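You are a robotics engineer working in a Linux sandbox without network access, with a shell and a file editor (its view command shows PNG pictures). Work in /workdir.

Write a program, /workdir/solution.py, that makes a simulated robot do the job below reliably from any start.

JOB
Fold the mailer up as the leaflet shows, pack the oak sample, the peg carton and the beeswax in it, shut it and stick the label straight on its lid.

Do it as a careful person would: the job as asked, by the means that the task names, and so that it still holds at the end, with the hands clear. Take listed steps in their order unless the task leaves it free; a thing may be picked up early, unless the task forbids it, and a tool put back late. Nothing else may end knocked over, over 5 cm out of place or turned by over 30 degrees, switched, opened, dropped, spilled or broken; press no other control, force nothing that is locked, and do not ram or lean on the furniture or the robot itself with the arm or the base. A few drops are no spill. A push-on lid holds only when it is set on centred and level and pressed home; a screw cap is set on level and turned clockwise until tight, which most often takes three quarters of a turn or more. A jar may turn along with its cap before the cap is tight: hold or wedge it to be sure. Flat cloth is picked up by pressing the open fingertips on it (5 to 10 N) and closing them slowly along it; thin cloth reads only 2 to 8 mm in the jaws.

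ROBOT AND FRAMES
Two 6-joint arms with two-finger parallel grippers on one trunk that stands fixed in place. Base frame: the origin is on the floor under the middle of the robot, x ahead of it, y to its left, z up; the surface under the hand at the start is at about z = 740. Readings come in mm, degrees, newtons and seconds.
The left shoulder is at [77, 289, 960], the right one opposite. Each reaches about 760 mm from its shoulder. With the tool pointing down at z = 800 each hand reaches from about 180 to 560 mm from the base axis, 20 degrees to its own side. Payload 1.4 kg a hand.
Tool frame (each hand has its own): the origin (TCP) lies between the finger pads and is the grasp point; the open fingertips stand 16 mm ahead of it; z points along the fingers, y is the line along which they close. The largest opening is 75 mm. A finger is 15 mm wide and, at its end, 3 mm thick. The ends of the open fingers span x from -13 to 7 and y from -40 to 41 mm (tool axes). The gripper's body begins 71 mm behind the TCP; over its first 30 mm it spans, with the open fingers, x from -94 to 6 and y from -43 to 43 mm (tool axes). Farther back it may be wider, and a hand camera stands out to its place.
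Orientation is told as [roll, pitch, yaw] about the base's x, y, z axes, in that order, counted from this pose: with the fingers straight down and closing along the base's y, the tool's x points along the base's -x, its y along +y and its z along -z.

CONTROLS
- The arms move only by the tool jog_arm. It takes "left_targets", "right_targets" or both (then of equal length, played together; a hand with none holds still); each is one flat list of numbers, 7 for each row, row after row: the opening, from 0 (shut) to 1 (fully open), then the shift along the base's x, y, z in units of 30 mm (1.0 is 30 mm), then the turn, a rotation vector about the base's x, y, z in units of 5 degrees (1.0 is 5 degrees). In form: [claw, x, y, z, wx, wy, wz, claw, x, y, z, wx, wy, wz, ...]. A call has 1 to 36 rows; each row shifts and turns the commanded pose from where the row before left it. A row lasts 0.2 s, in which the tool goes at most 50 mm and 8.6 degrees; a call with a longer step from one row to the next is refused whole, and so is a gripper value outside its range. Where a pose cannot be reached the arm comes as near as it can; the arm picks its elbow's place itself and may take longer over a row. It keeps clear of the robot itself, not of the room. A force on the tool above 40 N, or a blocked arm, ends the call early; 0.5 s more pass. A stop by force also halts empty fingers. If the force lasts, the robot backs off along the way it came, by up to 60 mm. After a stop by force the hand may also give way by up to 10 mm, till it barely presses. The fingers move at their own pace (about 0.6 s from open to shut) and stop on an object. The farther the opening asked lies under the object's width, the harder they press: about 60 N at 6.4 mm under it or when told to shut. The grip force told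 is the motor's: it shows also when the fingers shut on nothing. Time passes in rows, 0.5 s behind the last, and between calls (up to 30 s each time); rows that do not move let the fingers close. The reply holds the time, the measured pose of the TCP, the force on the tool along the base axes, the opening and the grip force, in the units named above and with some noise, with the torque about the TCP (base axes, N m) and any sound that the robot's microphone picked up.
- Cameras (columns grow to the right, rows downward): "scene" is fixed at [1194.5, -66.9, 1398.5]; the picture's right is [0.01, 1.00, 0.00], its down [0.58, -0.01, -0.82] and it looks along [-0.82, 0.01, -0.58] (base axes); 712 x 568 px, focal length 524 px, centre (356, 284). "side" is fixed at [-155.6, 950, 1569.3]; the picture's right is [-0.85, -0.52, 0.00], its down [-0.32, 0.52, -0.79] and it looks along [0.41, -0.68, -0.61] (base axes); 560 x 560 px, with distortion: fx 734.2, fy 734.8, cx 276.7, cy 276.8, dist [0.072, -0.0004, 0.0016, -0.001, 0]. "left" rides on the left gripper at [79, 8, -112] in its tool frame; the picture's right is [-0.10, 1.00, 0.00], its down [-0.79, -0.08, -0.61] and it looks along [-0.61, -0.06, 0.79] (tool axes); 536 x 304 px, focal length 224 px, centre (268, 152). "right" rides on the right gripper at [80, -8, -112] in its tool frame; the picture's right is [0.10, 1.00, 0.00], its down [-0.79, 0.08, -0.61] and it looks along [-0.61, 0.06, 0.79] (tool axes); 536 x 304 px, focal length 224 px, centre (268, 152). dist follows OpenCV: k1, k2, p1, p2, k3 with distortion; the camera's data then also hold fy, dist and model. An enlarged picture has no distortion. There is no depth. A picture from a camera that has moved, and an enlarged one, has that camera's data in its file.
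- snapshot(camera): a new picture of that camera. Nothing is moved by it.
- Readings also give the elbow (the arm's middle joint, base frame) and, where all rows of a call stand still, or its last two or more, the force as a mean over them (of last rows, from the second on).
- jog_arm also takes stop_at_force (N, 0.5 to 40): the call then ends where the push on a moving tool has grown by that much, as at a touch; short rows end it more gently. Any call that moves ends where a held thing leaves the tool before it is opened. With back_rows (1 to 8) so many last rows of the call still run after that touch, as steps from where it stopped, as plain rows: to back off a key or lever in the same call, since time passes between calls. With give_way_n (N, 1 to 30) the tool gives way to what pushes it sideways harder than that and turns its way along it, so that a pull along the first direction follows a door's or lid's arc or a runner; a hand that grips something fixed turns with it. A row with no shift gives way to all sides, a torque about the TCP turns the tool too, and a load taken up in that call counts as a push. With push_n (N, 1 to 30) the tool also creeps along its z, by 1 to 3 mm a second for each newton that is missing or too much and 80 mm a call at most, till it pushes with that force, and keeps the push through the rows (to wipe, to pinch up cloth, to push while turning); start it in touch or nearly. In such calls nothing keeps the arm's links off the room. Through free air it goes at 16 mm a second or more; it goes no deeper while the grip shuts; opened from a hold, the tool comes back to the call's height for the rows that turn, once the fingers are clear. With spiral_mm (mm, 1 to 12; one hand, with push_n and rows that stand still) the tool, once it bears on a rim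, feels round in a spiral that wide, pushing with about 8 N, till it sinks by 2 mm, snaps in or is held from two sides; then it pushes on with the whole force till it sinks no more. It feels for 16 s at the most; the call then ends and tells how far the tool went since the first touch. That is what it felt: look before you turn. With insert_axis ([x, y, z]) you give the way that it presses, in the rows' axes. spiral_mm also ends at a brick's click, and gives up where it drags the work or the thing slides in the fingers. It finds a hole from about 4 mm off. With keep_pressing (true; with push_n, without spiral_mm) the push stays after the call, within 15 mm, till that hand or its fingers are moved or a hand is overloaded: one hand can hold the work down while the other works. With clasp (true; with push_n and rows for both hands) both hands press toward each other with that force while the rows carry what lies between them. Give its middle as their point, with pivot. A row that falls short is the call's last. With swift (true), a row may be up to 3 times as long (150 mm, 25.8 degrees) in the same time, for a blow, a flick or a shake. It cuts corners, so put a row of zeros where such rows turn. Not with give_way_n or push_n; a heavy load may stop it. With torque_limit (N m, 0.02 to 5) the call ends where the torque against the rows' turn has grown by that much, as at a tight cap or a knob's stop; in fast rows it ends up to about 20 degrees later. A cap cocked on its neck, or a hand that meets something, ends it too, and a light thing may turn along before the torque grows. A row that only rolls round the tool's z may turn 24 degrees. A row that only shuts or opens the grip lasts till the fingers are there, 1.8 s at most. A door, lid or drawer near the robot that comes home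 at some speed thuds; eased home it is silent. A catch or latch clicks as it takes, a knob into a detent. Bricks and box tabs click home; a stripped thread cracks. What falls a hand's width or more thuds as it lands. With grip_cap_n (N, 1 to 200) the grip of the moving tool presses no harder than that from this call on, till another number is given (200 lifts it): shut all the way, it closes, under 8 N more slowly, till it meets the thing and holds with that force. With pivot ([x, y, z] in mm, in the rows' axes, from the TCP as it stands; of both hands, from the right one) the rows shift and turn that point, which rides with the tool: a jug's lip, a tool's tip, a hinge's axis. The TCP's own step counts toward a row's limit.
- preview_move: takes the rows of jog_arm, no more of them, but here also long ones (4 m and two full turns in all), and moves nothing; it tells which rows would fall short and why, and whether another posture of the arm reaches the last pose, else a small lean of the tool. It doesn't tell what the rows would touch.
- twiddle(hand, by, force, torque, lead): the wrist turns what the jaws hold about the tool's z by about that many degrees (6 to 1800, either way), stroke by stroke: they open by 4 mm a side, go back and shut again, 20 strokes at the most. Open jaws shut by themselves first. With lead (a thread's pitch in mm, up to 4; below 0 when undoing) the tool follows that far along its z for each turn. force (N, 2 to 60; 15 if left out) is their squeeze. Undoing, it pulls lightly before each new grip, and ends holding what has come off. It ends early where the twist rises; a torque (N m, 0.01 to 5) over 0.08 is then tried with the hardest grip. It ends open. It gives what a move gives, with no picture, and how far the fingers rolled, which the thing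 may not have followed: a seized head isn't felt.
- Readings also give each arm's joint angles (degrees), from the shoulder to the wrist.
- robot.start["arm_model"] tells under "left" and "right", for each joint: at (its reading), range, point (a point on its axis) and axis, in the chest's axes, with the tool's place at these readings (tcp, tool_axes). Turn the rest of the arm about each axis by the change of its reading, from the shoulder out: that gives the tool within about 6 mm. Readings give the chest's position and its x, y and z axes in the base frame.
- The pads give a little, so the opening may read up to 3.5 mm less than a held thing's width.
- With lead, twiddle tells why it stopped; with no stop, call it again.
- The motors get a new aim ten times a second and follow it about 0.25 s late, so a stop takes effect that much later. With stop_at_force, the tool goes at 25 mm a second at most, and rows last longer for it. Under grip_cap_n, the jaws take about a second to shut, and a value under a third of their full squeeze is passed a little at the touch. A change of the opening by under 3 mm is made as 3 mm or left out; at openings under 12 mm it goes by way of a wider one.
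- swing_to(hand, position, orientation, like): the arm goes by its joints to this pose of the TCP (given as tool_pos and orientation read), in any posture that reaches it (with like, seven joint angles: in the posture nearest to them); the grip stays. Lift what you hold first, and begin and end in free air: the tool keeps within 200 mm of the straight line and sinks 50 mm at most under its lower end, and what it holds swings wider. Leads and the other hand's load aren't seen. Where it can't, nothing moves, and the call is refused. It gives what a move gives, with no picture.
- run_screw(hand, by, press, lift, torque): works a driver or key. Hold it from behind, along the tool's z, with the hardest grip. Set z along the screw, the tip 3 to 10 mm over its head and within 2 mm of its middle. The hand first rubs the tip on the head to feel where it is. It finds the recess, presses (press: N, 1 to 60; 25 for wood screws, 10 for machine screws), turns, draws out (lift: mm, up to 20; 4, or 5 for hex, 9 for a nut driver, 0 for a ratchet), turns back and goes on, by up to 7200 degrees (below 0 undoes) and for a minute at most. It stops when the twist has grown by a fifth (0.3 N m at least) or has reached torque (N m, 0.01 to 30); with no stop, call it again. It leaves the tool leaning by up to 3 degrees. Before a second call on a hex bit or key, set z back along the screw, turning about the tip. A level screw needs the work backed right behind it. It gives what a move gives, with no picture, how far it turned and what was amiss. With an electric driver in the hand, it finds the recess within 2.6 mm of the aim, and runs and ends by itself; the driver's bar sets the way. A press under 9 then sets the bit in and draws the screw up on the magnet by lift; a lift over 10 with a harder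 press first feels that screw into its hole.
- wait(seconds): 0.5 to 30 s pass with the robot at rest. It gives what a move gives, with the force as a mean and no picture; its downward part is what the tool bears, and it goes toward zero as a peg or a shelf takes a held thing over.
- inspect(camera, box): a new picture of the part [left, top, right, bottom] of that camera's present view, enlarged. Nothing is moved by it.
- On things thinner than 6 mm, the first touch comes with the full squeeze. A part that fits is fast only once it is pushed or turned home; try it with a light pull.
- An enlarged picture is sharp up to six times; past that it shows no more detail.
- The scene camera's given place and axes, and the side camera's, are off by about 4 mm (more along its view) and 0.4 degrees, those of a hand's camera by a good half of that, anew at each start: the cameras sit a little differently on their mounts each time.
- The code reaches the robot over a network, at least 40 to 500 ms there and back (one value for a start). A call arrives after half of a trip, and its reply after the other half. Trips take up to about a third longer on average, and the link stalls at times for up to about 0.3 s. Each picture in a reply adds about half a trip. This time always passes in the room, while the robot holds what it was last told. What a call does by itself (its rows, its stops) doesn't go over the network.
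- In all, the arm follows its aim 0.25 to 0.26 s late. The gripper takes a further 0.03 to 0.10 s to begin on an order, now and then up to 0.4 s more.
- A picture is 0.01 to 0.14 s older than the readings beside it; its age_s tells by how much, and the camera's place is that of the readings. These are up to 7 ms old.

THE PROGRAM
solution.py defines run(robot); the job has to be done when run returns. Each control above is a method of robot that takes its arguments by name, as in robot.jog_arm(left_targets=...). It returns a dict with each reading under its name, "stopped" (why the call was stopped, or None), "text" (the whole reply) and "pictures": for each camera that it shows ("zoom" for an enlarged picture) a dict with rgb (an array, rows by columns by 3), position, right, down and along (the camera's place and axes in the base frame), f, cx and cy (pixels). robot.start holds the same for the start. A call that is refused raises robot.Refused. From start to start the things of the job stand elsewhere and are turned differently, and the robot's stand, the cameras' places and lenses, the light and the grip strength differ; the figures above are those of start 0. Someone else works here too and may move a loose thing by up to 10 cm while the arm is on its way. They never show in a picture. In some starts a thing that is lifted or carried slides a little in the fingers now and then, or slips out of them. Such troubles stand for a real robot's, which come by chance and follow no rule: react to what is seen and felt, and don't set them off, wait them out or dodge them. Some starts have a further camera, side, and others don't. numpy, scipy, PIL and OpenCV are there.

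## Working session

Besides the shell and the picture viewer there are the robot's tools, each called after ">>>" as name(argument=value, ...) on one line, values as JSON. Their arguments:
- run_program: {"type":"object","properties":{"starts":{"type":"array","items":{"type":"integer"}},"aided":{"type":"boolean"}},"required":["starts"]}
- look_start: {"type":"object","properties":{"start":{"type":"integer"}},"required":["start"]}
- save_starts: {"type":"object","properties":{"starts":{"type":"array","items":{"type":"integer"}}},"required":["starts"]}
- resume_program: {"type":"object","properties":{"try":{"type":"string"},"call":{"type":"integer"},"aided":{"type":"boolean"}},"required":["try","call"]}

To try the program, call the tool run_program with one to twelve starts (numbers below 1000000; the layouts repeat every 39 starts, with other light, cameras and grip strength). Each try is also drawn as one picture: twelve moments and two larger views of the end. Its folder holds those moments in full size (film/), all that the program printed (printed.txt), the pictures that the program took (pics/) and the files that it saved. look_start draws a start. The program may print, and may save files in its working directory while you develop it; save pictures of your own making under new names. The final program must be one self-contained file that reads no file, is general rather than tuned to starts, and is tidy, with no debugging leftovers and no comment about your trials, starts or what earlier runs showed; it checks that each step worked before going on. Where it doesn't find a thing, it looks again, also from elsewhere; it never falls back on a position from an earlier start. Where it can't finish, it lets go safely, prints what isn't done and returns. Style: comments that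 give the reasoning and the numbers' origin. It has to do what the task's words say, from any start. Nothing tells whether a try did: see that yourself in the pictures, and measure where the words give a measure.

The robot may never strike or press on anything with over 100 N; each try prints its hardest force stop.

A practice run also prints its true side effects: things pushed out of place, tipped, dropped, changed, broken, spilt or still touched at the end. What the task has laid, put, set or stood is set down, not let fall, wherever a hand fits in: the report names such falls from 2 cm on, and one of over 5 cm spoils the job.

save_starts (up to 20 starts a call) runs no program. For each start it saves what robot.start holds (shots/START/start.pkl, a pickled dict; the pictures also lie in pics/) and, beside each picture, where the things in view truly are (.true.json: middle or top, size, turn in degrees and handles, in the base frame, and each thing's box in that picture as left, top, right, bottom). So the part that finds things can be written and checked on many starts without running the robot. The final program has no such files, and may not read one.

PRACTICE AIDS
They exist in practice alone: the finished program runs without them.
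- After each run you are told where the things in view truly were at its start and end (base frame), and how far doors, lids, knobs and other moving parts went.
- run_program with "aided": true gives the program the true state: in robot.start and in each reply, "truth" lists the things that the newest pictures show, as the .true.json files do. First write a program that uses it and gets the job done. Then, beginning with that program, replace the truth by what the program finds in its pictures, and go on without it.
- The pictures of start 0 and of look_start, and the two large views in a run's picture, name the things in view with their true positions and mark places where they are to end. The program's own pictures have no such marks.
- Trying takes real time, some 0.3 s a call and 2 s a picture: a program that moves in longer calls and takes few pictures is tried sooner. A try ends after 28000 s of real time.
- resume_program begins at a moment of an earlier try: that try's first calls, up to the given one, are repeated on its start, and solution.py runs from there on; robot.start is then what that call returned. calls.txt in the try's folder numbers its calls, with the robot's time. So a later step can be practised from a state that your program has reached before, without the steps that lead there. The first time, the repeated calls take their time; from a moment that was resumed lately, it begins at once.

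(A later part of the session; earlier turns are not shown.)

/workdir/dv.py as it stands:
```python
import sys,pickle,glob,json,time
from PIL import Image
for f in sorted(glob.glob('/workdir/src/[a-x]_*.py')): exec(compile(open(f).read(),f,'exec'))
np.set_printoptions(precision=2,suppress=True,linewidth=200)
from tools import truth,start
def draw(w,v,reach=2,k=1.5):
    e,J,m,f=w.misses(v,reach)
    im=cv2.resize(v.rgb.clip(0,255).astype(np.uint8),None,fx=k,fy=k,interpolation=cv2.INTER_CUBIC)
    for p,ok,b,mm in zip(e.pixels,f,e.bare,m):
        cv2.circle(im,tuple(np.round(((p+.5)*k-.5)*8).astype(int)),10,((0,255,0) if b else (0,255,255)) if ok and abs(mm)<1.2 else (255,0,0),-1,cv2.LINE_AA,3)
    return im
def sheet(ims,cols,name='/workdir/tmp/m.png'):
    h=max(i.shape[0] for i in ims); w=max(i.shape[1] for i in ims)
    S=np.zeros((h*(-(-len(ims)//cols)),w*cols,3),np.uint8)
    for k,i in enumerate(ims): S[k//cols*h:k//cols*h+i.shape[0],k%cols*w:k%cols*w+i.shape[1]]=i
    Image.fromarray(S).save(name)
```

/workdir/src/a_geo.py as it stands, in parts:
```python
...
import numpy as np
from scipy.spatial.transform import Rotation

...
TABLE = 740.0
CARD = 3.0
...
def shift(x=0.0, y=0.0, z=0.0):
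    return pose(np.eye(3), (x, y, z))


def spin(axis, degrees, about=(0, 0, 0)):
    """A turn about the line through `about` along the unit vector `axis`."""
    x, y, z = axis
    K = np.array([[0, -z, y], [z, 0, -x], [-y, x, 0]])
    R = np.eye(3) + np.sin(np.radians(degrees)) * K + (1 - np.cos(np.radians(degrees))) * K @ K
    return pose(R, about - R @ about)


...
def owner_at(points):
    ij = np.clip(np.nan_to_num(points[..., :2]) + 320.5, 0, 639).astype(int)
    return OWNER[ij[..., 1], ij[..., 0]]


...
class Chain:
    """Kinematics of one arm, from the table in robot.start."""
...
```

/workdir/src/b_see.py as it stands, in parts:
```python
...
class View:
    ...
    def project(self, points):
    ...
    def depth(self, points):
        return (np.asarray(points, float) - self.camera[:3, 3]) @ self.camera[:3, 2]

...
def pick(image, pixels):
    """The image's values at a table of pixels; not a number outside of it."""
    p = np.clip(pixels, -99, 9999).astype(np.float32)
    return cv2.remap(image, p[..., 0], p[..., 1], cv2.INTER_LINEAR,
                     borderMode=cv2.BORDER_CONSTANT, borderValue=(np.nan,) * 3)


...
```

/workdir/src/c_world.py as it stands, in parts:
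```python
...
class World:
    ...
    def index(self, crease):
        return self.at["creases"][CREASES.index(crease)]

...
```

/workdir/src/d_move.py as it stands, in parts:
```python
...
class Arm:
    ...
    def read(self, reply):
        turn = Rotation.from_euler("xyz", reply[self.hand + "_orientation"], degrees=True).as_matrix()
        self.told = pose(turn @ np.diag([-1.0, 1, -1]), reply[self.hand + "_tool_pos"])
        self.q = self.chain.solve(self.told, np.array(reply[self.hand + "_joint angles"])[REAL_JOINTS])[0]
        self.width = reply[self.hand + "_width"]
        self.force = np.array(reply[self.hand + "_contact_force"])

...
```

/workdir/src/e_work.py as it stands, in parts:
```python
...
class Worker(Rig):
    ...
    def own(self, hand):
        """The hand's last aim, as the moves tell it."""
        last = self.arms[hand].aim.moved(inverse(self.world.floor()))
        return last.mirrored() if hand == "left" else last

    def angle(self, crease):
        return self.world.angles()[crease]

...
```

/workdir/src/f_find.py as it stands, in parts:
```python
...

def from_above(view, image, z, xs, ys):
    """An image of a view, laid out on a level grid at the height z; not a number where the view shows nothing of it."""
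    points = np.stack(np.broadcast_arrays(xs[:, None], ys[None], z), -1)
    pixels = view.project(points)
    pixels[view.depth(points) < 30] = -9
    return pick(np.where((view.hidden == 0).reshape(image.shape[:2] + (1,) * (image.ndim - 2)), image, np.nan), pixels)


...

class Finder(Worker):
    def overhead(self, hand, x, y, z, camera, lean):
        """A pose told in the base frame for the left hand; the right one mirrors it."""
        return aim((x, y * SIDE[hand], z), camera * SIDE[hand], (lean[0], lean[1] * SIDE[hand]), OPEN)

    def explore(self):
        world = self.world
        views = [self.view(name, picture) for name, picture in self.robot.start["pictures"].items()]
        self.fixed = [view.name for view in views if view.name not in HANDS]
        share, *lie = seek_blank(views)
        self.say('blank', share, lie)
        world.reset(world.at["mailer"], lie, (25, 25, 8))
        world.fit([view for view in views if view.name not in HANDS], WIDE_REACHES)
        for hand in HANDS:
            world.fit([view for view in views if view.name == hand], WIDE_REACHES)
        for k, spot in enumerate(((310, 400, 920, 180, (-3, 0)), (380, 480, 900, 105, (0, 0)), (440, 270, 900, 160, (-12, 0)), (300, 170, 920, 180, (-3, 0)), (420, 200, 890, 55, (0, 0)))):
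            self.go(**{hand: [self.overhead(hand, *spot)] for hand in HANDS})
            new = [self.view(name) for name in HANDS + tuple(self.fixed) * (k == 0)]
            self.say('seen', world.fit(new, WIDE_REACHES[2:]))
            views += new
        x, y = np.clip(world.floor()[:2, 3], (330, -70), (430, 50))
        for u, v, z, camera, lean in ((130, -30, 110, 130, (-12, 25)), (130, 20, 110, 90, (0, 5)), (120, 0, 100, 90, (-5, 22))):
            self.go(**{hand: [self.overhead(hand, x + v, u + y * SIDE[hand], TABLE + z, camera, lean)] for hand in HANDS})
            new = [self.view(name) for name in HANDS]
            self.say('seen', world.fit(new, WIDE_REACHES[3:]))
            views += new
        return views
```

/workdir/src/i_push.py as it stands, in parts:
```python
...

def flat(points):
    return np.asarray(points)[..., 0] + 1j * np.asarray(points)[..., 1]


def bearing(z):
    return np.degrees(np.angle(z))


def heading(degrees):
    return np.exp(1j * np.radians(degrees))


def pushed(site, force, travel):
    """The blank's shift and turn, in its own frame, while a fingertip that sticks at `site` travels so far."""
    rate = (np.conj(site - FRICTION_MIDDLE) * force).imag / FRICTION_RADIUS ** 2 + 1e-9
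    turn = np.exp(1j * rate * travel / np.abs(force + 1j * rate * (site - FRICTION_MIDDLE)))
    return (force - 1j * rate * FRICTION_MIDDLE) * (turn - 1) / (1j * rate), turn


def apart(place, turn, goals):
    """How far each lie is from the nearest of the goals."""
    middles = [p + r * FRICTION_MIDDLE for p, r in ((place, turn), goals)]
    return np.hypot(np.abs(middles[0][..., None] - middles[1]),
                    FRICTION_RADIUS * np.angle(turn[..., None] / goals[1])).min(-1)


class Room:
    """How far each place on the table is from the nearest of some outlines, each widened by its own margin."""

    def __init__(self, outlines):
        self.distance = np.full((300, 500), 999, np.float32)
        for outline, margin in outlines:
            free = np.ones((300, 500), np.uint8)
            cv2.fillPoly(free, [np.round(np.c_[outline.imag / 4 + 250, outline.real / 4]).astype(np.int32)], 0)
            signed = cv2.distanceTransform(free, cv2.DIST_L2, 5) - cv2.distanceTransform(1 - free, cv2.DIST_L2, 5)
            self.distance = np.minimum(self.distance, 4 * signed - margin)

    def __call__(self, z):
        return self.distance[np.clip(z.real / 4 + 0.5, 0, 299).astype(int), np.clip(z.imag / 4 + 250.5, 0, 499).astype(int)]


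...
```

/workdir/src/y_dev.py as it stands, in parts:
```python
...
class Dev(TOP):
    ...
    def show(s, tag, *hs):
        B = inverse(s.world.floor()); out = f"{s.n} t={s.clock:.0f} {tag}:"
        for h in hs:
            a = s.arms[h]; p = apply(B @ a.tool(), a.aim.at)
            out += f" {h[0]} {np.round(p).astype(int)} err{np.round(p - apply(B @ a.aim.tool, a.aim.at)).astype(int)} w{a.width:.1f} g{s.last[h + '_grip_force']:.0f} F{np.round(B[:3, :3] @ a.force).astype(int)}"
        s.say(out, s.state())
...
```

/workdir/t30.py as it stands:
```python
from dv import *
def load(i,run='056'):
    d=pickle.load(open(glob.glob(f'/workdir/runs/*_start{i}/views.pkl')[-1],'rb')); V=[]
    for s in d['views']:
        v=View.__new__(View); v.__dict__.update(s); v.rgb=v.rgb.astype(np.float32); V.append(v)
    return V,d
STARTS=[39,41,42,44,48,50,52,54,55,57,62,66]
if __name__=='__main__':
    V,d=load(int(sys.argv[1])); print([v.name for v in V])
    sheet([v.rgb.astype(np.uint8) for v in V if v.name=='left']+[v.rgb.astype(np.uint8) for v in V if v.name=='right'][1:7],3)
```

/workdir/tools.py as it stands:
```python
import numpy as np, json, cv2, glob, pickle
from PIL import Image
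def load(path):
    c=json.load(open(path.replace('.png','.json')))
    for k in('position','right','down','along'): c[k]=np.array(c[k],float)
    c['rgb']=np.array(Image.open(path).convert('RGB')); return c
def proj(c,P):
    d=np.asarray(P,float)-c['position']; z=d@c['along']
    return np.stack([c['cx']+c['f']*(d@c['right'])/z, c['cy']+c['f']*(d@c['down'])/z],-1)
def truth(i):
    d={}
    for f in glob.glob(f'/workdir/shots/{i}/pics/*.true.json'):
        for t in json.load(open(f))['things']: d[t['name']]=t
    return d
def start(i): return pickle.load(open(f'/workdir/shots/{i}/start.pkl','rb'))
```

View /workdir/tmp/m.png

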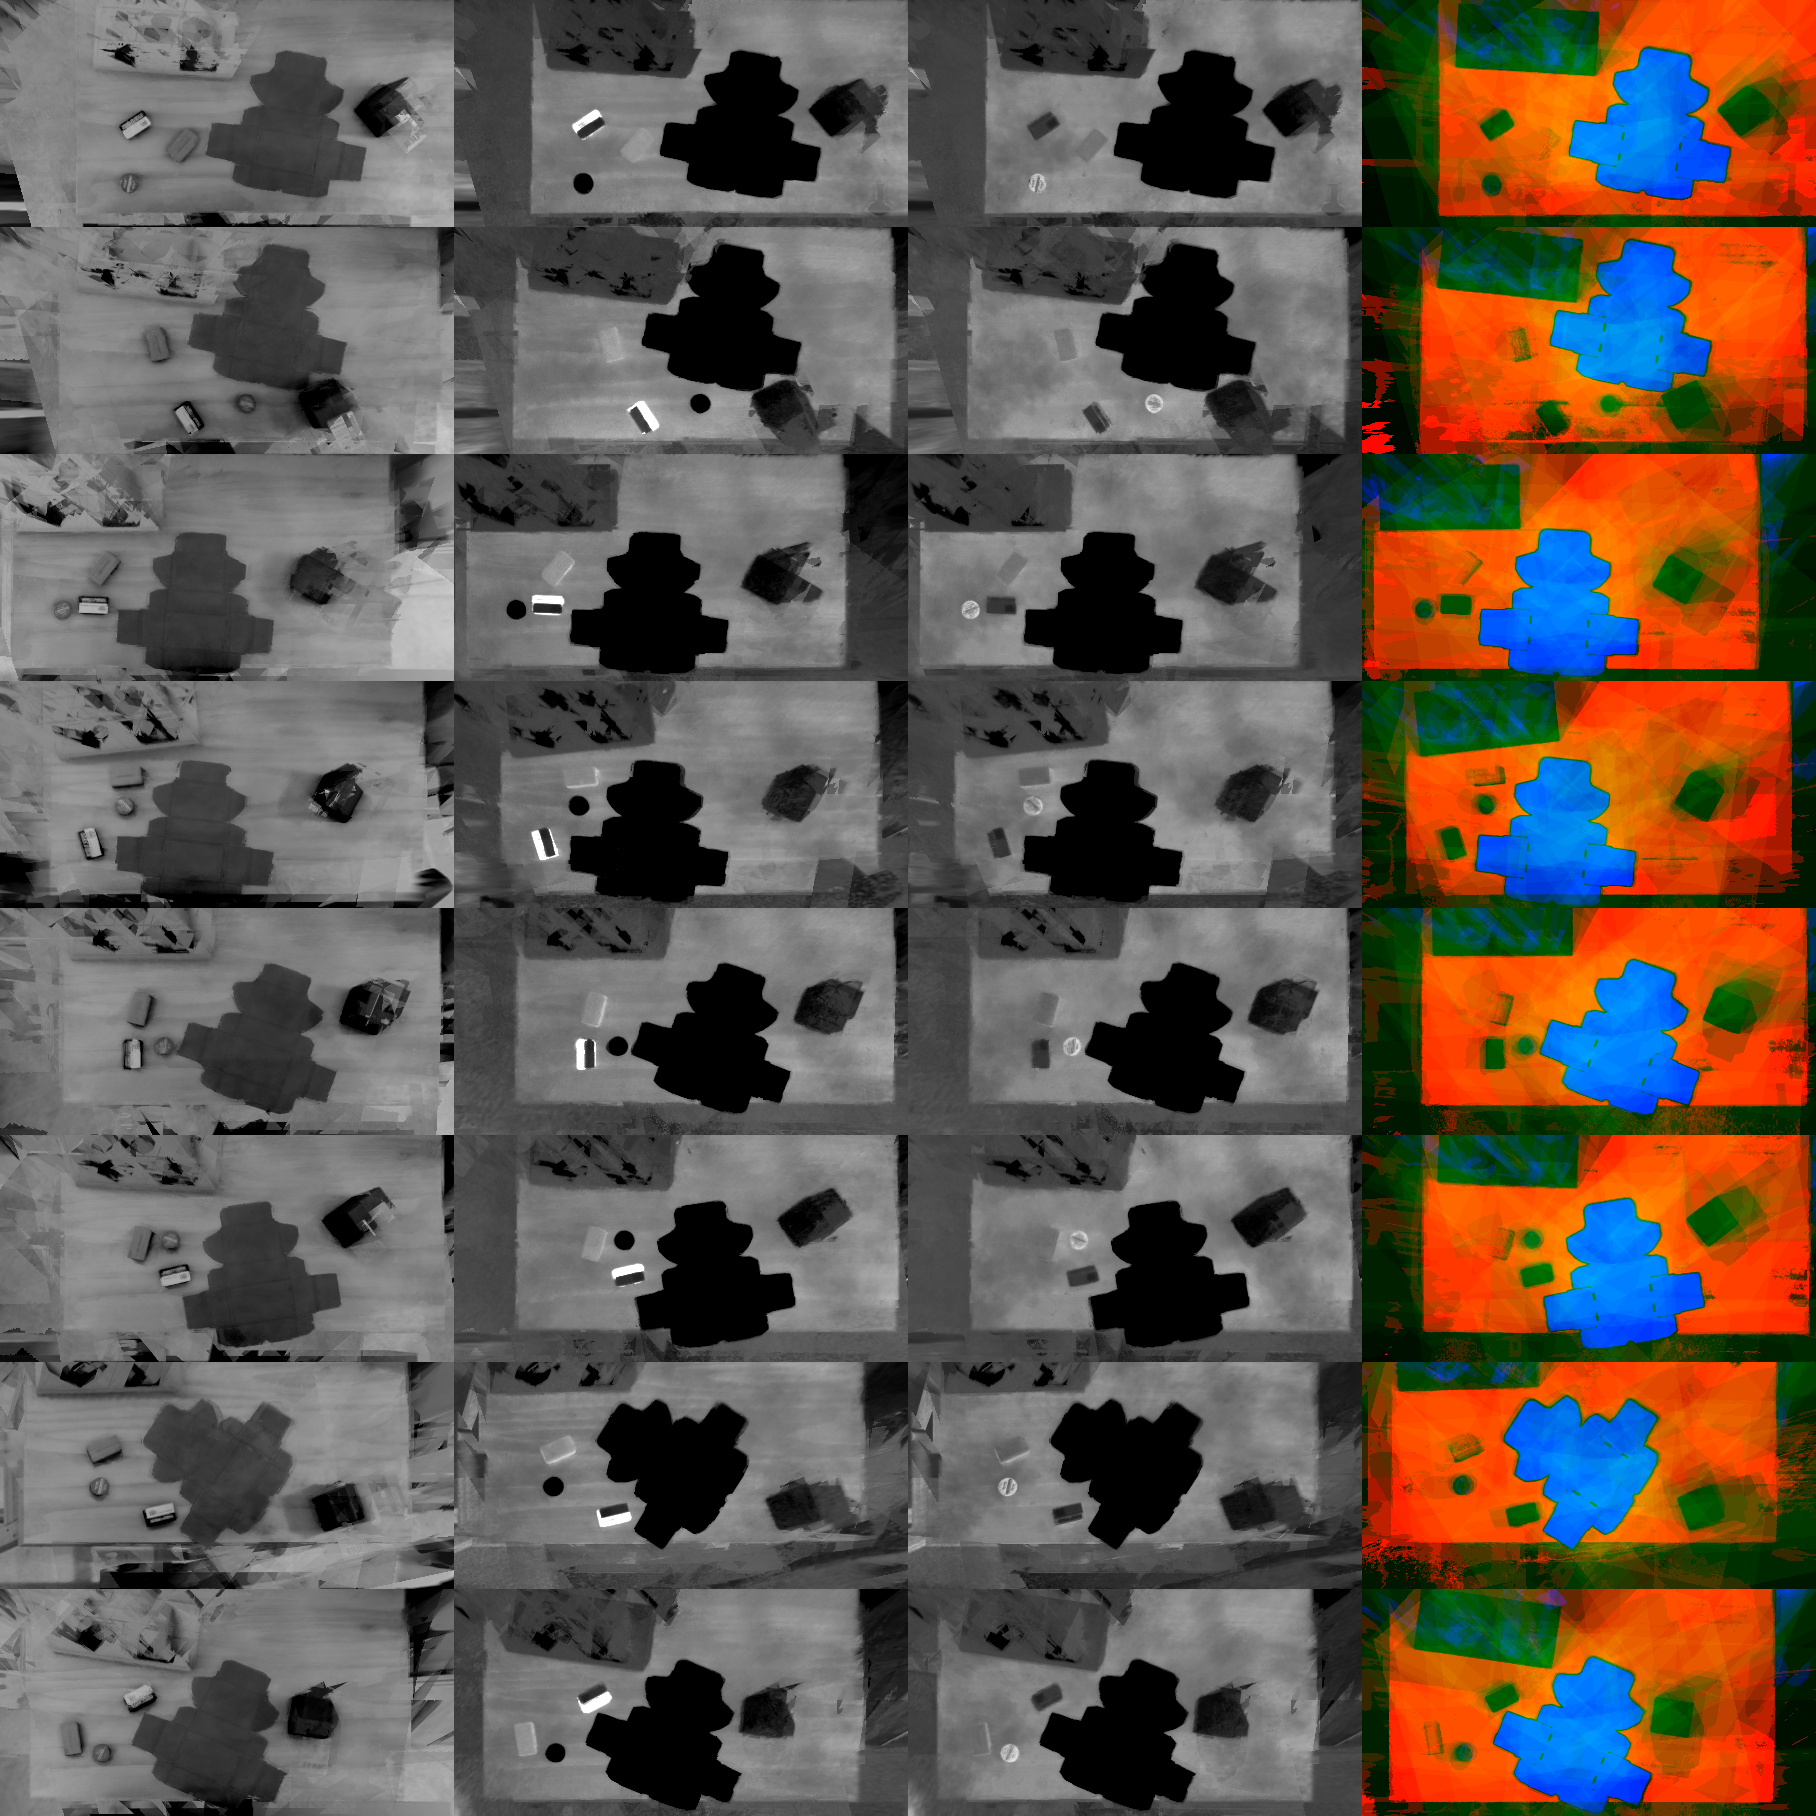

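```bash
cd /workdir; python3 - <<'EOF'
s=open('src/f_find.py').read()
a=s.index('def from_above'); b=s.index('class Finder')
new='''def flat(points):
    return np.asarray(points)[..., 0] + 1j * np.asarray(points)[..., 1]


def solid(places, z):
    return np.stack(np.broadcast_arrays(np.real(places), np.imag(places), z), -1)


def bearing(z):
    return np.degrees(np.angle(z))


def heading(degrees):
    return np.exp(1j * np.radians(degrees))


def grid(middle, half_x, half_y, cell):
    return middle + np.arange(-half_x, half_x + 0.1, cell)[:, None] + 1j * np.arange(-half_y, half_y + 0.1, cell)


def ramp(x, zero, one):
    return np.clip((x - zero) / (one - zero), 0, 1)


CELL = 4
TABLE_GRID = grid(500, 400, 720, CELL)


def sample(view, image, places, z):
    """What an image of a view shows of places at the height z; not a number where it shows nothing of them."""
    points = solid(places, z)
    pixels = view.project(points)
    pixels[view.depth(points) < 30] = -9
    values = pick(image, pixels)
    values[pick(np.float32(view.hidden), pixels) > 0] = np.nan
    return values


def tones(view):
    """The logarithms of brightness, red over green and green over blue, each counted from the table's own."""
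    red, green, blue = np.log(cv2.GaussianBlur(view.rgb, (0, 0), 0.7) + 3).transpose(2, 0, 1)
    image = np.dstack([green, red - green, green - blue])
    seen = sample(view, image, grid(450, 200, 500, 10), TABLE).reshape(-1, 3)
    wood = seen[(np.abs(seen[:, 1] - 0.22) < 0.17) & (seen[:, 2] > 0.12) & (seen[:, 1] + seen[:, 2] > 0.25)]
    return (image - (np.median(wood, 0) if len(wood) > 30 else np.nan)).transpose(2, 0, 1)


def mosaic(views, looks, places, z, sharpness=2):
    """The mean of a look over all views, at places; near and steep views count most. Returns their number, too."""
    total, weights, count = 0, 1e-9, 0
    for view in views:
        values = sample(view, np.float32(looks(*view.tones)), places, z)
        rise = view.camera[2, 3] - z
        weight = (view.f[0] * rise / (np.abs(places - flat(view.camera[:3, 3])) ** 2 + rise ** 2)) ** sharpness
        seen = np.isfinite(values)
        total, weights, count = total + np.nan_to_num(values) * weight, weights + weight * seen, count + seen
    return np.float32(total / weights), count


# Sheen takes redness and yellowness from the table in the ratio 0.6, so red - 0.6 yellow is a hue.
def looks_like_table(light, red, yellow):
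    return ramp(np.abs(red), 0.08, 0.05) * ramp(np.abs(yellow), 0.13, 0.08) * ramp(light, -1.1, -0.8)


def looks_like_card(light, red, yellow):
    return ramp(red + yellow, -0.7, -0.9) * ramp(yellow, -0.3, -0.45)


def looks_like_paper(light, red, yellow):
    return ramp(light, -0.7, -0.2) * ramp(yellow, -0.06, -0.14) * ramp(red + yellow, -0.9, -0.7)


def looks_like_oak(light, red, yellow):
    return ramp(red - 0.6 * yellow, 0.02, 0.07) * ramp(light, 0.1, -0.1) - 2 * ramp(red, 0.2, 0.35)


def looks_like_carton(light, red, yellow):
    return ramp(red, 0.2, 0.35) * 1.3 + 0.7 * looks_like_paper(light, red, yellow)


def looks_like_wax(light, red, yellow):
    return ramp(red - 0.6 * yellow, -0.06, -0.18) * ramp(yellow, -0.3, -0.18)


def looks_like_label(light, red, yellow):
    return 0.7 * looks_like_paper(light, red, yellow) + 0.5 * ramp(light, -1.2, -0.3)


class Thing:
    """Something with a known outline: its size, its corners' radius and its look, and where it was last found."""

    def __init__(self, name, size, corner, looks, level):
        self.name, self.size, self.corner, self.looks, self.level = name, np.array(size), corner, looks, level
        self.place, self.yaw = None, 0.0

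    def frame(self):
        return shift(self.place.real, self.place.imag, TABLE) @ spin(Z, self.yaw)

    def beyond(self, places, place, yaw):
        """How far outside of the outline places are."""
        local = (places - place) / heading(yaw)
        x, y = np.abs(local.real) - self.size[0] / 2 + self.corner, np.abs(local.imag) - self.size[1] / 2 + self.corner
        return np.hypot(np.maximum(x, 0), np.maximum(y, 0)) + np.minimum(np.maximum(x, y), 0) - self.corner

    def pattern(self, places, place, yaw, blur):
        """Weights that give 1 for a look that is 1 inside of the outline and 0 round it."""
        beyond = self.beyond(places, place, yaw)
        weights = -beyond * np.exp(-(beyond / blur) ** 2 / 2)
        return np.float32(np.where(beyond < 0, weights / weights[beyond < 0].sum(), -weights / weights[beyond >= 0].sum()))

    def seek(self, views, places=TABLE_GRID, allowed=1):
        """The best match on a grid of places: its score, place and yaw."""
        image = mosaic(views, self.looks, places, TABLE + self.level, 1)[0]
        found = []
        for yaw in range(0, 180 if self.corner < 20 else 1, 9):
            scores = cv2.filter2D(image, -1, self.pattern(grid(0, 76, 76, CELL), 0, yaw, 8)) * allowed
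            found.append((scores.max(), yaw, places.flat[scores.argmax()]))
        score, yaw, place = max(found, key=lambda match: match[0])
        places = grid(place, 80, 80, 1.25)
        image = mosaic(views, self.looks, places, TABLE + self.level)[0]
        x, y, yaw = minimize(lambda p: -np.sum(image * self.pattern(places, p[0] + 1j * p[1], p[2], 2.5 if self.level > 70 else 5)),
                             (place.real, place.imag, yaw), method="Nelder-Mead", options=dict(
                                 initial_simplex=np.r_[np.zeros((1, 3)), 3 * np.eye(3)] + (place.real, place.imag, yaw),
                                 xatol=0.1, fatol=1e-3)).x
        return score, x + 1j * y, yaw


def seek_blank(views):
    """Slides and turns the flat blank's outline over the blue that the views show. Returns its share, x, y and yaw."""
    places = grid(400, 552, 648, 6)
    red, _, blue = np.moveaxis([sample(view, view.rgb, places, TABLE + CARD) for view in views], -1, 0)
    votes = np.float32(np.tanh((blue > 1.45 * red + 3).sum(0) - (red > 1.2 * blue + 3).sum(0)))
    found = []
    for yaw in range(-180, 180, 4):
        inside = np.float32(owner_at(solid(grid(0, 342, 342, 6) / heading(yaw), 0)) > 0)
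        pattern = 2 * inside - cv2.dilate(inside, np.ones((9, 9)))
        _, top, _, (j, i) = cv2.minMaxLoc(cv2.matchTemplate(votes, pattern, cv2.TM_CCORR))
        found.append((top / np.abs(pattern).sum(), places[i + 57, j + 57].real, places[i + 57, j + 57].imag, yaw))
    return max(found)


def the_goods():
    return [Thing("oak sample", (95, 52, 16), 0, looks_like_oak, 8), Thing("peg carton", (85, 50, 16), 0, looks_like_carton, 8),
            Thing("beeswax", (54, 54, 17), 27, looks_like_wax, 9)]


def the_label():
    return Thing("label", (76, 100, 0), 0, looks_like_label, 75)


'''
open('src/f_find.py','w').write(s[:a]+new+s[b:])
s=open('src/i_push.py').read()
a=s.index('def flat'); b=s.index('def pushed'); open('src/i_push.py','w').write(s[:a]+s[b:])
s=open('src/a_geo.py').read(); open('src/a_geo.py','w').write(s.replace("from scipy.spatial.transform","from scipy.optimize import minimize\nfrom scipy.spatial.transform"))
EOF
cat > t32.py <<'EOF'
from t30 import *
for i in STARTS:
    V,d=load(i); t0=time.time()
    for v in V: v.tones=tones(v)
    out=f'{i}'
    for th in the_goods()+[the_label()]:
        t=d['truth'][th.name]; P=flat(t['centre']); s,p,y=th.seek(V); s2=th.seek(V,allowed=np.abs(TABLE_GRID-P)>70)[0]
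        out+=f' | {th.name[:3]} {s:.2f}/{s2:.2f} {(p-P).real:4.1f} {(p-P).imag:4.1f} {(y-t["yaw"]+90)%180-90 if th.corner<20 else 0:4.1f}'
    print(out,'%.1f'%(time.time()-t0))
EOF
python3 t32.py
```

```text
39 | oak 0.63/0.45 -4.6 -1.5 -0.1 | peg 0.79/0.37 -4.1  1.5 -0.2 | bee 0.74/0.02 -6.5 -0.2  0.0 | lab 0.69/0.54 -3.2  0.5 -0.5 1.8
41 | oak 0.63/0.26 -0.4  1.9 -0.8 | peg 0.77/0.34 -4.0  4.6  0.6 | bee 0.88/0.03 -0.7  3.0  0.0 | lab 0.75/0.43 -1.6  3.1 -0.3 1.7
42 | oak 0.66/0.21 -3.5  1.3  0.3 | peg 0.79/0.31 -3.2  6.7 -2.1 | bee 0.87/0.04 -3.4  4.8  0.0 | lab 0.63/0.48 -3.9  5.5 -0.5 1.8
44 | oak 0.53/0.16 -3.7 -5.4  0.1 | peg 0.82/0.31 -0.9 -1.3 -0.2 | bee 0.90/0.08 -2.7 -2.4  0.0 | lab 0.72/0.32 -5.5 -1.2  0.1 1.9
48 | oak 0.73/0.28 -3.1 -8.4 -0.4 | peg 0.81/0.33 -6.2 -4.6 -0.2 | bee 0.86/0.01 -0.4 -8.9  0.0 | lab 0.55/0.39 -3.8 -7.1 -0.6 1.9
50 | oak 0.67/0.18 -0.7 -0.3 -0.1 | peg 0.81/0.30 -1.9  0.3  1.0 | bee 0.83/0.02 -0.4 -1.0  0.0 | lab 0.78/0.39  0.7  0.3  0.6 1.9
52 | oak 0.51/0.26  6.0 -5.2  0.1 | peg 0.72/0.29  7.6 -7.3 -0.2 | bee 0.87/0.07  3.0 -4.4  0.0 | lab 0.75/0.28  3.2 -3.0  0.5 1.7
54 | oak 0.55/0.19 -0.2  2.1  0.5 | peg 0.74/0.33 -1.2  5.7  1.8 | bee 0.79/0.03  0.4  1.5  0.0 | lab 0.79/0.30  0.3  4.3 -0.5 1.6
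55 | oak 0.64/0.21 -5.6  2.8 -0.5 | peg 0.84/0.39 -3.4  2.3 -1.6 | bee 0.89/0.09 -3.7  2.7  0.0 | lab 0.67/0.49 -3.6  4.1 -0.2 1.6
57 | oak 0.53/0.20 -3.0 -0.8 -1.5 | peg 0.76/0.34 -0.8 -0.9 -1.0 | bee 0.85/0.05 -0.9 -2.8  0.0 | lab 0.78/0.49 -1.8  0.5 -0.1 1.8
62 | oak 0.72/0.22  0.3 -3.1  0.1 | peg 0.81/0.30 -1.0 -2.0  0.7 | bee 0.88/0.02  1.3 -3.8  0.0 | lab 0.61/0.38  2.7 -2.0 -0.0 1.7
66 | oak 0.69/0.22  1.7  2.6 -0.3 | peg 0.83/0.34 -1.0  2.9  0.3 | bee 0.91/0.03  2.6  0.7  0.0 | lab 0.83/0.51  2.1  3.1 -0.3 1.7
```

```bash
cd /workdir; python3 - <<'EOF'
import numpy as np
np.set_printoptions(precision=0,suppress=True,linewidth=200)
for k in (1,2): print(np.load(f'tmp/spheres{k}.npy'))
EOF
cat caps.py | head -60; python3 -c "
from dv import *
for i in (0,5,20):
    s=start(i); print(s['chest position'],s['chest axes']); c=Chain(s,'left'); print(c.points.round(1).tolist(), c.at)
print(s['arm_model']['left'])"
```

```text
[[   0. -120.   41. -120.    2.]
 [   0. -110.    5.  -97.    2.]
 [   0. -104.   -0.  -85.    3.]
 [   0. -100.  -23.  -58.    2.]
 [   0.  -98.   25.  -57.    2.]
 [   0.  -95.   45.  -78.    3.]
 [   0.  -95.  -44.  -75.    2.]
 [   0.  -88.  -25.  -97.    3.]
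 [   0.  -87.   24. -170.    6.]
 [   0.  -75.   45. -142.    5.]
 [   0.  -73.   38.  -45.    3.]
 [   0.  -63.   44.  -72.    2.]
 [   0.  -56.  -37.  -98.    4.]
 [   0.  -54.   37.  -89.    2.]
 [   0.  -42.    1. -155.   27.]
 [   0.  -34.   31.  -70.    2.]
 [   0.  -34.   22.  -68.    3.]
 [   0.  -18.   10.   22.    3.]
 [   0.  -12.   47.  -76.    4.]
 [   0.  -12.   20.  -13.    2.]
 [   0.  -11.  -62.  -92.    3.]
 [   0.   -9.  -20.   29.    4.]
 [   0.   18.   10.   31.    2.]
 [   0.   42.   -6. -126.    5.]
 [   0.   44.    9.  -84.    5.]
 [   0.   76.   -1. -111.    4.]
 [   0.   96.    0. -130.    5.]
 [   0.  104.    2. -109.    4.]
 [   1.  -99.   16.  -50.    2.]
 [   1.  -99.  -13. -107.    2.]
 [   1.  -95.   32.  -63.    2.]
 [   1.  -93.    1.  -43.    2.]
 [   1.  -90.   30.  -49.    2.]
 [   1.  -82.   29.  -73.    2.]
 [   1.  -80.  -45. -113.    2.]
 [   1.  -71.   35.  -62.    2.]
 [   1.  -60.   38.  -61.    2.]
 [   1.  -54.   35.  -55.    3.]
 [   1.  -48.   -1.  -33.    2.]
 [   1.  -43.   18.  -20.    3.]
 [   1.  -23.   10.  -56.    2.]
 [   1.  -22.   30.  -68.    3.]
 [   1.    1.   35.  -64.    3.]
 [   1.    4.  -52.  -78.    2.]
 [   1.   12.   28.  -46.    3.]
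 [   1.   13.    9.  -43.    3.]
 [   1.   15.    7.   13.    3.]
 [   4. -100.  -20.  -15.    2.]
 [   4. -100.  -21.   13.    2.]
 [   4.  -98.   -9.   24.    3.]
 [   4.  -97.   23.  -24.    4.]
 [   4.  -96.    2.  -19.    4.]
 [   4.  -95.    4.    9.    5.]
 [   4.  -93.   17.   26.    4.]
 [   4.  -90.   35.   13.    2.]
 [   4.  -88.    8.  -43.    7.]
 [   4.  -79.   -5.   40.    4.]
 [   4.  -78.   21.    0.    9.]
 [   4.  -74.  -13.   32.    4.]
 [   4.  -71.   38.  -37.    3.]
 [   4.  -64.   13.  -51.    6.]
 [   4.  -57.   23.  -28.    7.]
 [   4.  -47.  -23.  -25.    4.]
 [   4.   -9.  -39.   16.    4.]
 [   4.   40.  -29.  -20.    5.]
 [   4.   51.  -15.   -3.   11.]
 [   4.   61.  -25.   50.    6.]
 [   4.   73.  -27.   -1.    4.]
 [   4.   84.   -1.  -46.    2.]
 [   4.   85.   -9.   45.    5.]
 [   4.   87.  -18.  -24.    6.]
 [   4.   90.  -30.   15.    5.]
 [   4.   94.  -13.   22.    5.]
 [   4.   95.    4.  -29.    2.]
 [   4.   97.  -14.    0.    5.]
 [   4.  101.   14.    2.    4.]
 [   4.  102.   14.   24.    3.]
 [   4.  103.    6.   23.    2.]
 [   5. -241.  -16.   23.   59.]
 [   5. -215.   43.   45.   45.]
 [   5. -154.   -0.   33.   39.]
 [   5.  -57.    0.   10.   33.]
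 [   5.  -12.    0.    3.   41.]
 [   5.   -9.   -4.  -18.   34.]
 [   5.   -6.  -33.    5.   15.]
 [   5.    6.   42.  -20.    8.]
 [   5.   10.   13.    5.   32.]
 [   5.   12.  -13.  -14.   31.]
 [   5.   22.  -46.   17.    4.]
 [   5.   24.  -25.   33.    4.]
 [   5.   45.  -11.  -27.   12.]]
[[   0. -104.    3.  -80.    3.]
 [   0. -100.   23.  -54.    2.]
 [   0. -100.   18.  -94.    2.]
 [   0.  -99.  -18.  -84.    3.]
 [   0.  -94.  -19.  -49.    2.]
 [   0.  -92.  -45.  -86.    3.]
 [   0.  -92.  -41.  -79.    3.]
 [   0.  -88.   25.  -33.    2.]
 [   0.  -87.   32. -106.    3.]
 [   0.  -80.   56. -103.    2.]
 [   0.  -79.  -49.  -77.    2.]
 [   0.  -76.  -34.  -97.    3.]
 [   0.  -54.   46.  -70.    2.]
 [   0.  -42.  -32. -106.    3.]
 [   0.  -41.    0. -153.   24.]
 [   0.  -39.   43.  -82.    3.]
 [   0.  -38.    0. -101.    4.]
 [   0.   -8.   43.  -87.    4.]
 [   0.   -8.   23.   -3.    2.]
 [   0.    4.  -45.  -79.    3.]
 [   0.   15.  -30.  -71.    4.]
 [   0.   46.    6. -113.    5.]
 [   0.   67.   -7. -116.    5.]
 [   0.   84.   12.  -99.    2.]
 [   0.   93.   -2. -103.    3.]
 [   0.   94.    4. -126.    5.]
 [   0.  109.    5. -113.    2.]
 [   1.  -98.   -6.  -66.    2.]
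 [   1.  -97.   20.  -48.    3.]
 [   1.  -94.   21.  -71.    3.]
 [   1.  -91.    7.  -42.    2.]
 [   1.  -89.   37.  -64.    2.]
 [   1.  -79.    2.  -28.    2.]
 [   1.  -77.   32.  -41.    2.]
 [   1.  -71.   37.  -61.    3.]
 [   1.  -43.    3.    8.    2.]
 [   1.  -42.   11.  -40.    2.]
 [   1.  -30.   11.  -10.    3.]
 [   1.  -24.  -44.  -45.    3.]
 [   1.  -21.   33.  -67.    3.]
 [   1.    1.    6.   12.    3.]
 [   1.   13.   33.  -60.    3.]
 [   1.   20.   27.  -50.    2.]
 [   1.   26.   13.   13.    2.]
 [   3.  -23.   20.  -14.   11.]
 [   4. -100.  -10.    5.    2.]
 [   4.  -98.  -16.   10.    4.]
 [   4.  -96.    1.  -30.    5.]
 [   4.  -94.   26.   17.    3.]
 [   4.  -94.   26.  -39.    2.]
 [   4.  -94.    5.   33.    4.]
 [   4.  -91.   40.  -18.    2.]
 [   4.  -89.   24.  -18.    4.]
 [   4.  -84.   18.    8.    7.]
 [   4.  -80.   -3.  -56.    7.]
 [   4.  -79.   12.   26.    3.]
 [   4.  -78.   32.  -70.    4.]
 [   4.  -71.   28.  -43.    4.]
 [   4.  -61.   25.   13.    2.]
 [   4.  -57.   30.  -20.    4.]
 [   4.  -56.   18.   32.    5.]
 [   4.  -50.   55.  -83.    3.]
 [   4.    4.  -46.   22.    2.]
 [   4.   26.  -43.   -1.    2.]
 [   4.   42.  -30.   21.    6.]
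 [   4.   61.  -27.  -25.    6.]
 [   4.   71.  -38.    2.    2.]
 [   4.   75.    1.  -34.    6.]
 [   4.   85.    4.   36.    9.]
 [   4.   89.  -30.   12.    4.]
 [   4.   91.  -24.   35.    5.]
 [   4.   91.  -21.  -16.    5.]
 [   4.   92.  -23.   60.    2.]
 [   4.   93.   -4.  -27.    4.]
 [   4.   95.   26.    7.    6.]
 [   4.   97.  -29.   -5.    3.]
 [   4.  100.   -5.   -9.    3.]
 [   5. -255.  -13.   20.   60.]
 [   5. -213.   52.   50.   40.]
 [   5. -140.    0.   34.   36.]
 [   5. -118.   -4.   27.   29.]
 [   5.  -48.    1.    9.   35.]
 [   5.  -11.   -1.   -6.   41.]
 [   5.   -8.  -64.    9.    2.]
 [   5.   -2.   -6.  -11.   38.]
 [   5.   -1.    9.    5.   37.]
 [   5.    7.   -8.   23.   24.]
 [   5.   16.   45.  -17.    4.]
 [   5.   20.  -46.   -3.    5.]]
"""The robot's own clearance check, as fitted from previews (0 = refused, +-4 mm)."""
from capsfit import links
from dv import *
SETS=[np.load(f'/workdir/tmp/spheres{k}.npy') for k in(1,2)]
SETS=[np.vstack([s,s[s[:,0]==1]+(1,0,0,0,0)]) for s in SETS]
NAMES=['palm','finger','finger','w5','w4','fore']
def balls(Lk,s): T=Lk[s[:,0].astype(int)]; return np.einsum('kij,kj->ki',T[:,:3,:3],s[:,1:4])+T[:,:3,3]
def gap(La,Lb):
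    out=[]
    for s in SETS:
        d=np.linalg.norm(balls(La,s)[:,None]-balls(Lb,s),axis=2)-s[:,4][:,None]-s[:,4]; i,j=np.unravel_index(d.argmin(),d.shape); out.append((d.min(),NAMES[int(s[i,0])],NAMES[int(s[j,0])]))
    return (np.mean([o[0] for o in out]),)+min(out)[1:]
def bar(Lk,box=((-60,-430,800),(150,430,865))):
    s=np.vstack(SETS); p=balls(Lk,s); d=np.linalg.norm(np.maximum(np.maximum(box[0]-p,p-box[1]),0),axis=1)-s[:,4]; return d.min(),NAMES[int(s[d.argmin(),0])]
if __name__=='__main__':
    for f in sys.argv[1:]:
        D=pickle.load(open(f+'/log.pkl','rb')); ch={h:Chain(D['start'],h) for h in HANDS}; e=D['log'][-1]; r=e['r']
        print(gap(*[links(ch[h],ch[h].solve(e[h][0],ch[h].at)[0],r[h+'_width']) for h in HANDS]))
    out=pickle.load(open('tmp/samples.pkl','rb'))
    for box in (((-60,-430,800),(150,430,865)),((-60,-430,800),(140,430,865)),((-60,-430,780),(140,430,865)),((-60,-430,780),(140,430,875)),((-60,-430,780),(130,430,875))):
        print(box,np.percentile([bar(o[3],np.array(box))[0] for o in out if o[0]==2],[0,5,25,50,75,95,100]).round(),np.percentile([bar(o[3],np.array(box))[0] for o in out if o[0]==0],[0,1,5]).round())
[-0.0, 0.0, 960.1] [[1.0, -0.0004, 0.0], [0.0004, 1.0, 0.0], [0.0, 0.0, 1.0]]
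[[60.1, 300.0, 919.2], [77.1, 289.4, 960.1], [143.1, 248.4, 1212.4], [356.9, 115.6, 1197.0], [391.3, 94.2, 1123.5], [358.4, 115.2, 1087.7]] [31.82 17.11 90.15 71.96 90.58 31.71]
[0.0, -0.0, 960.0] [[1.0, -0.0004, 0.0], [0.0004, 1.0, 0.0], [0.0, 0.0, 1.0]]
[[60.1, 300.0, 919.1], [80.0, 302.1, 960.0], [112.4, 305.5, 1222.0], [361.9, 332.0, 1196.2], [401.8, 336.2, 1122.5], [362.7, 332.3, 1086.9]] [ -6.07   7.09 102.55  69.9   90.3   -6.78]
[-0.0, 0.0, 960.1] [[1.0, -0.0004, 0.0], [0.0004, 1.0, 0.0], [0.0, 0.0, 1.0]]
[[60.1, 300.0, 919.2], [79.8, 296.7, 960.1], [137.3, 286.9, 1217.6], [382.9, 245.4, 1256.9], [422.8, 238.7, 1183.4], [384.3, 245.4, 1147.6]] [ 9.57 12.75 82.04 84.54 90.45  9.54]
{'at': [9.57, 12.75, 0.0, 82.04, 84.54, 90.45, 9.54], 'range': [[-148.0, 173.0], [-88.0, 118.0], [0.0, 0.0], [2.0, 175.0], [-88.0, 88.0], [2.0, 178.0], [-118.0, 118.0]], 'point': [[60.0, 300.0, -40.9], [79.7, 296.7, 0.0], [79.7, 296.7, 0.0], [137.2, 287.0, 257.5], [382.8, 245.6, 296.8], [422.7, 238.9, 223.3], [384.2, 245.6, 187.5]], 'axis': [[0.0, 0.0, -1.0], [0.1662, 0.9861, 0.0], [0.0, 0.0, 0.0], [0.1662, 0.9861, 0.0], [0.1662, 0.9861, 0.0], [0.986, -0.1662, 0.0117], [-0.0128, -0.0058, 0.9999]], 'slides': [False, False, False, False, False, False, False], 'tcp': [341.8, 246.4, 56.0], 'tool_axes': [[-0.9999, 0.0006, -0.0128], [0.0005, 1.0, 0.0058], [0.0128, 0.0058, -0.9999]]}
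```

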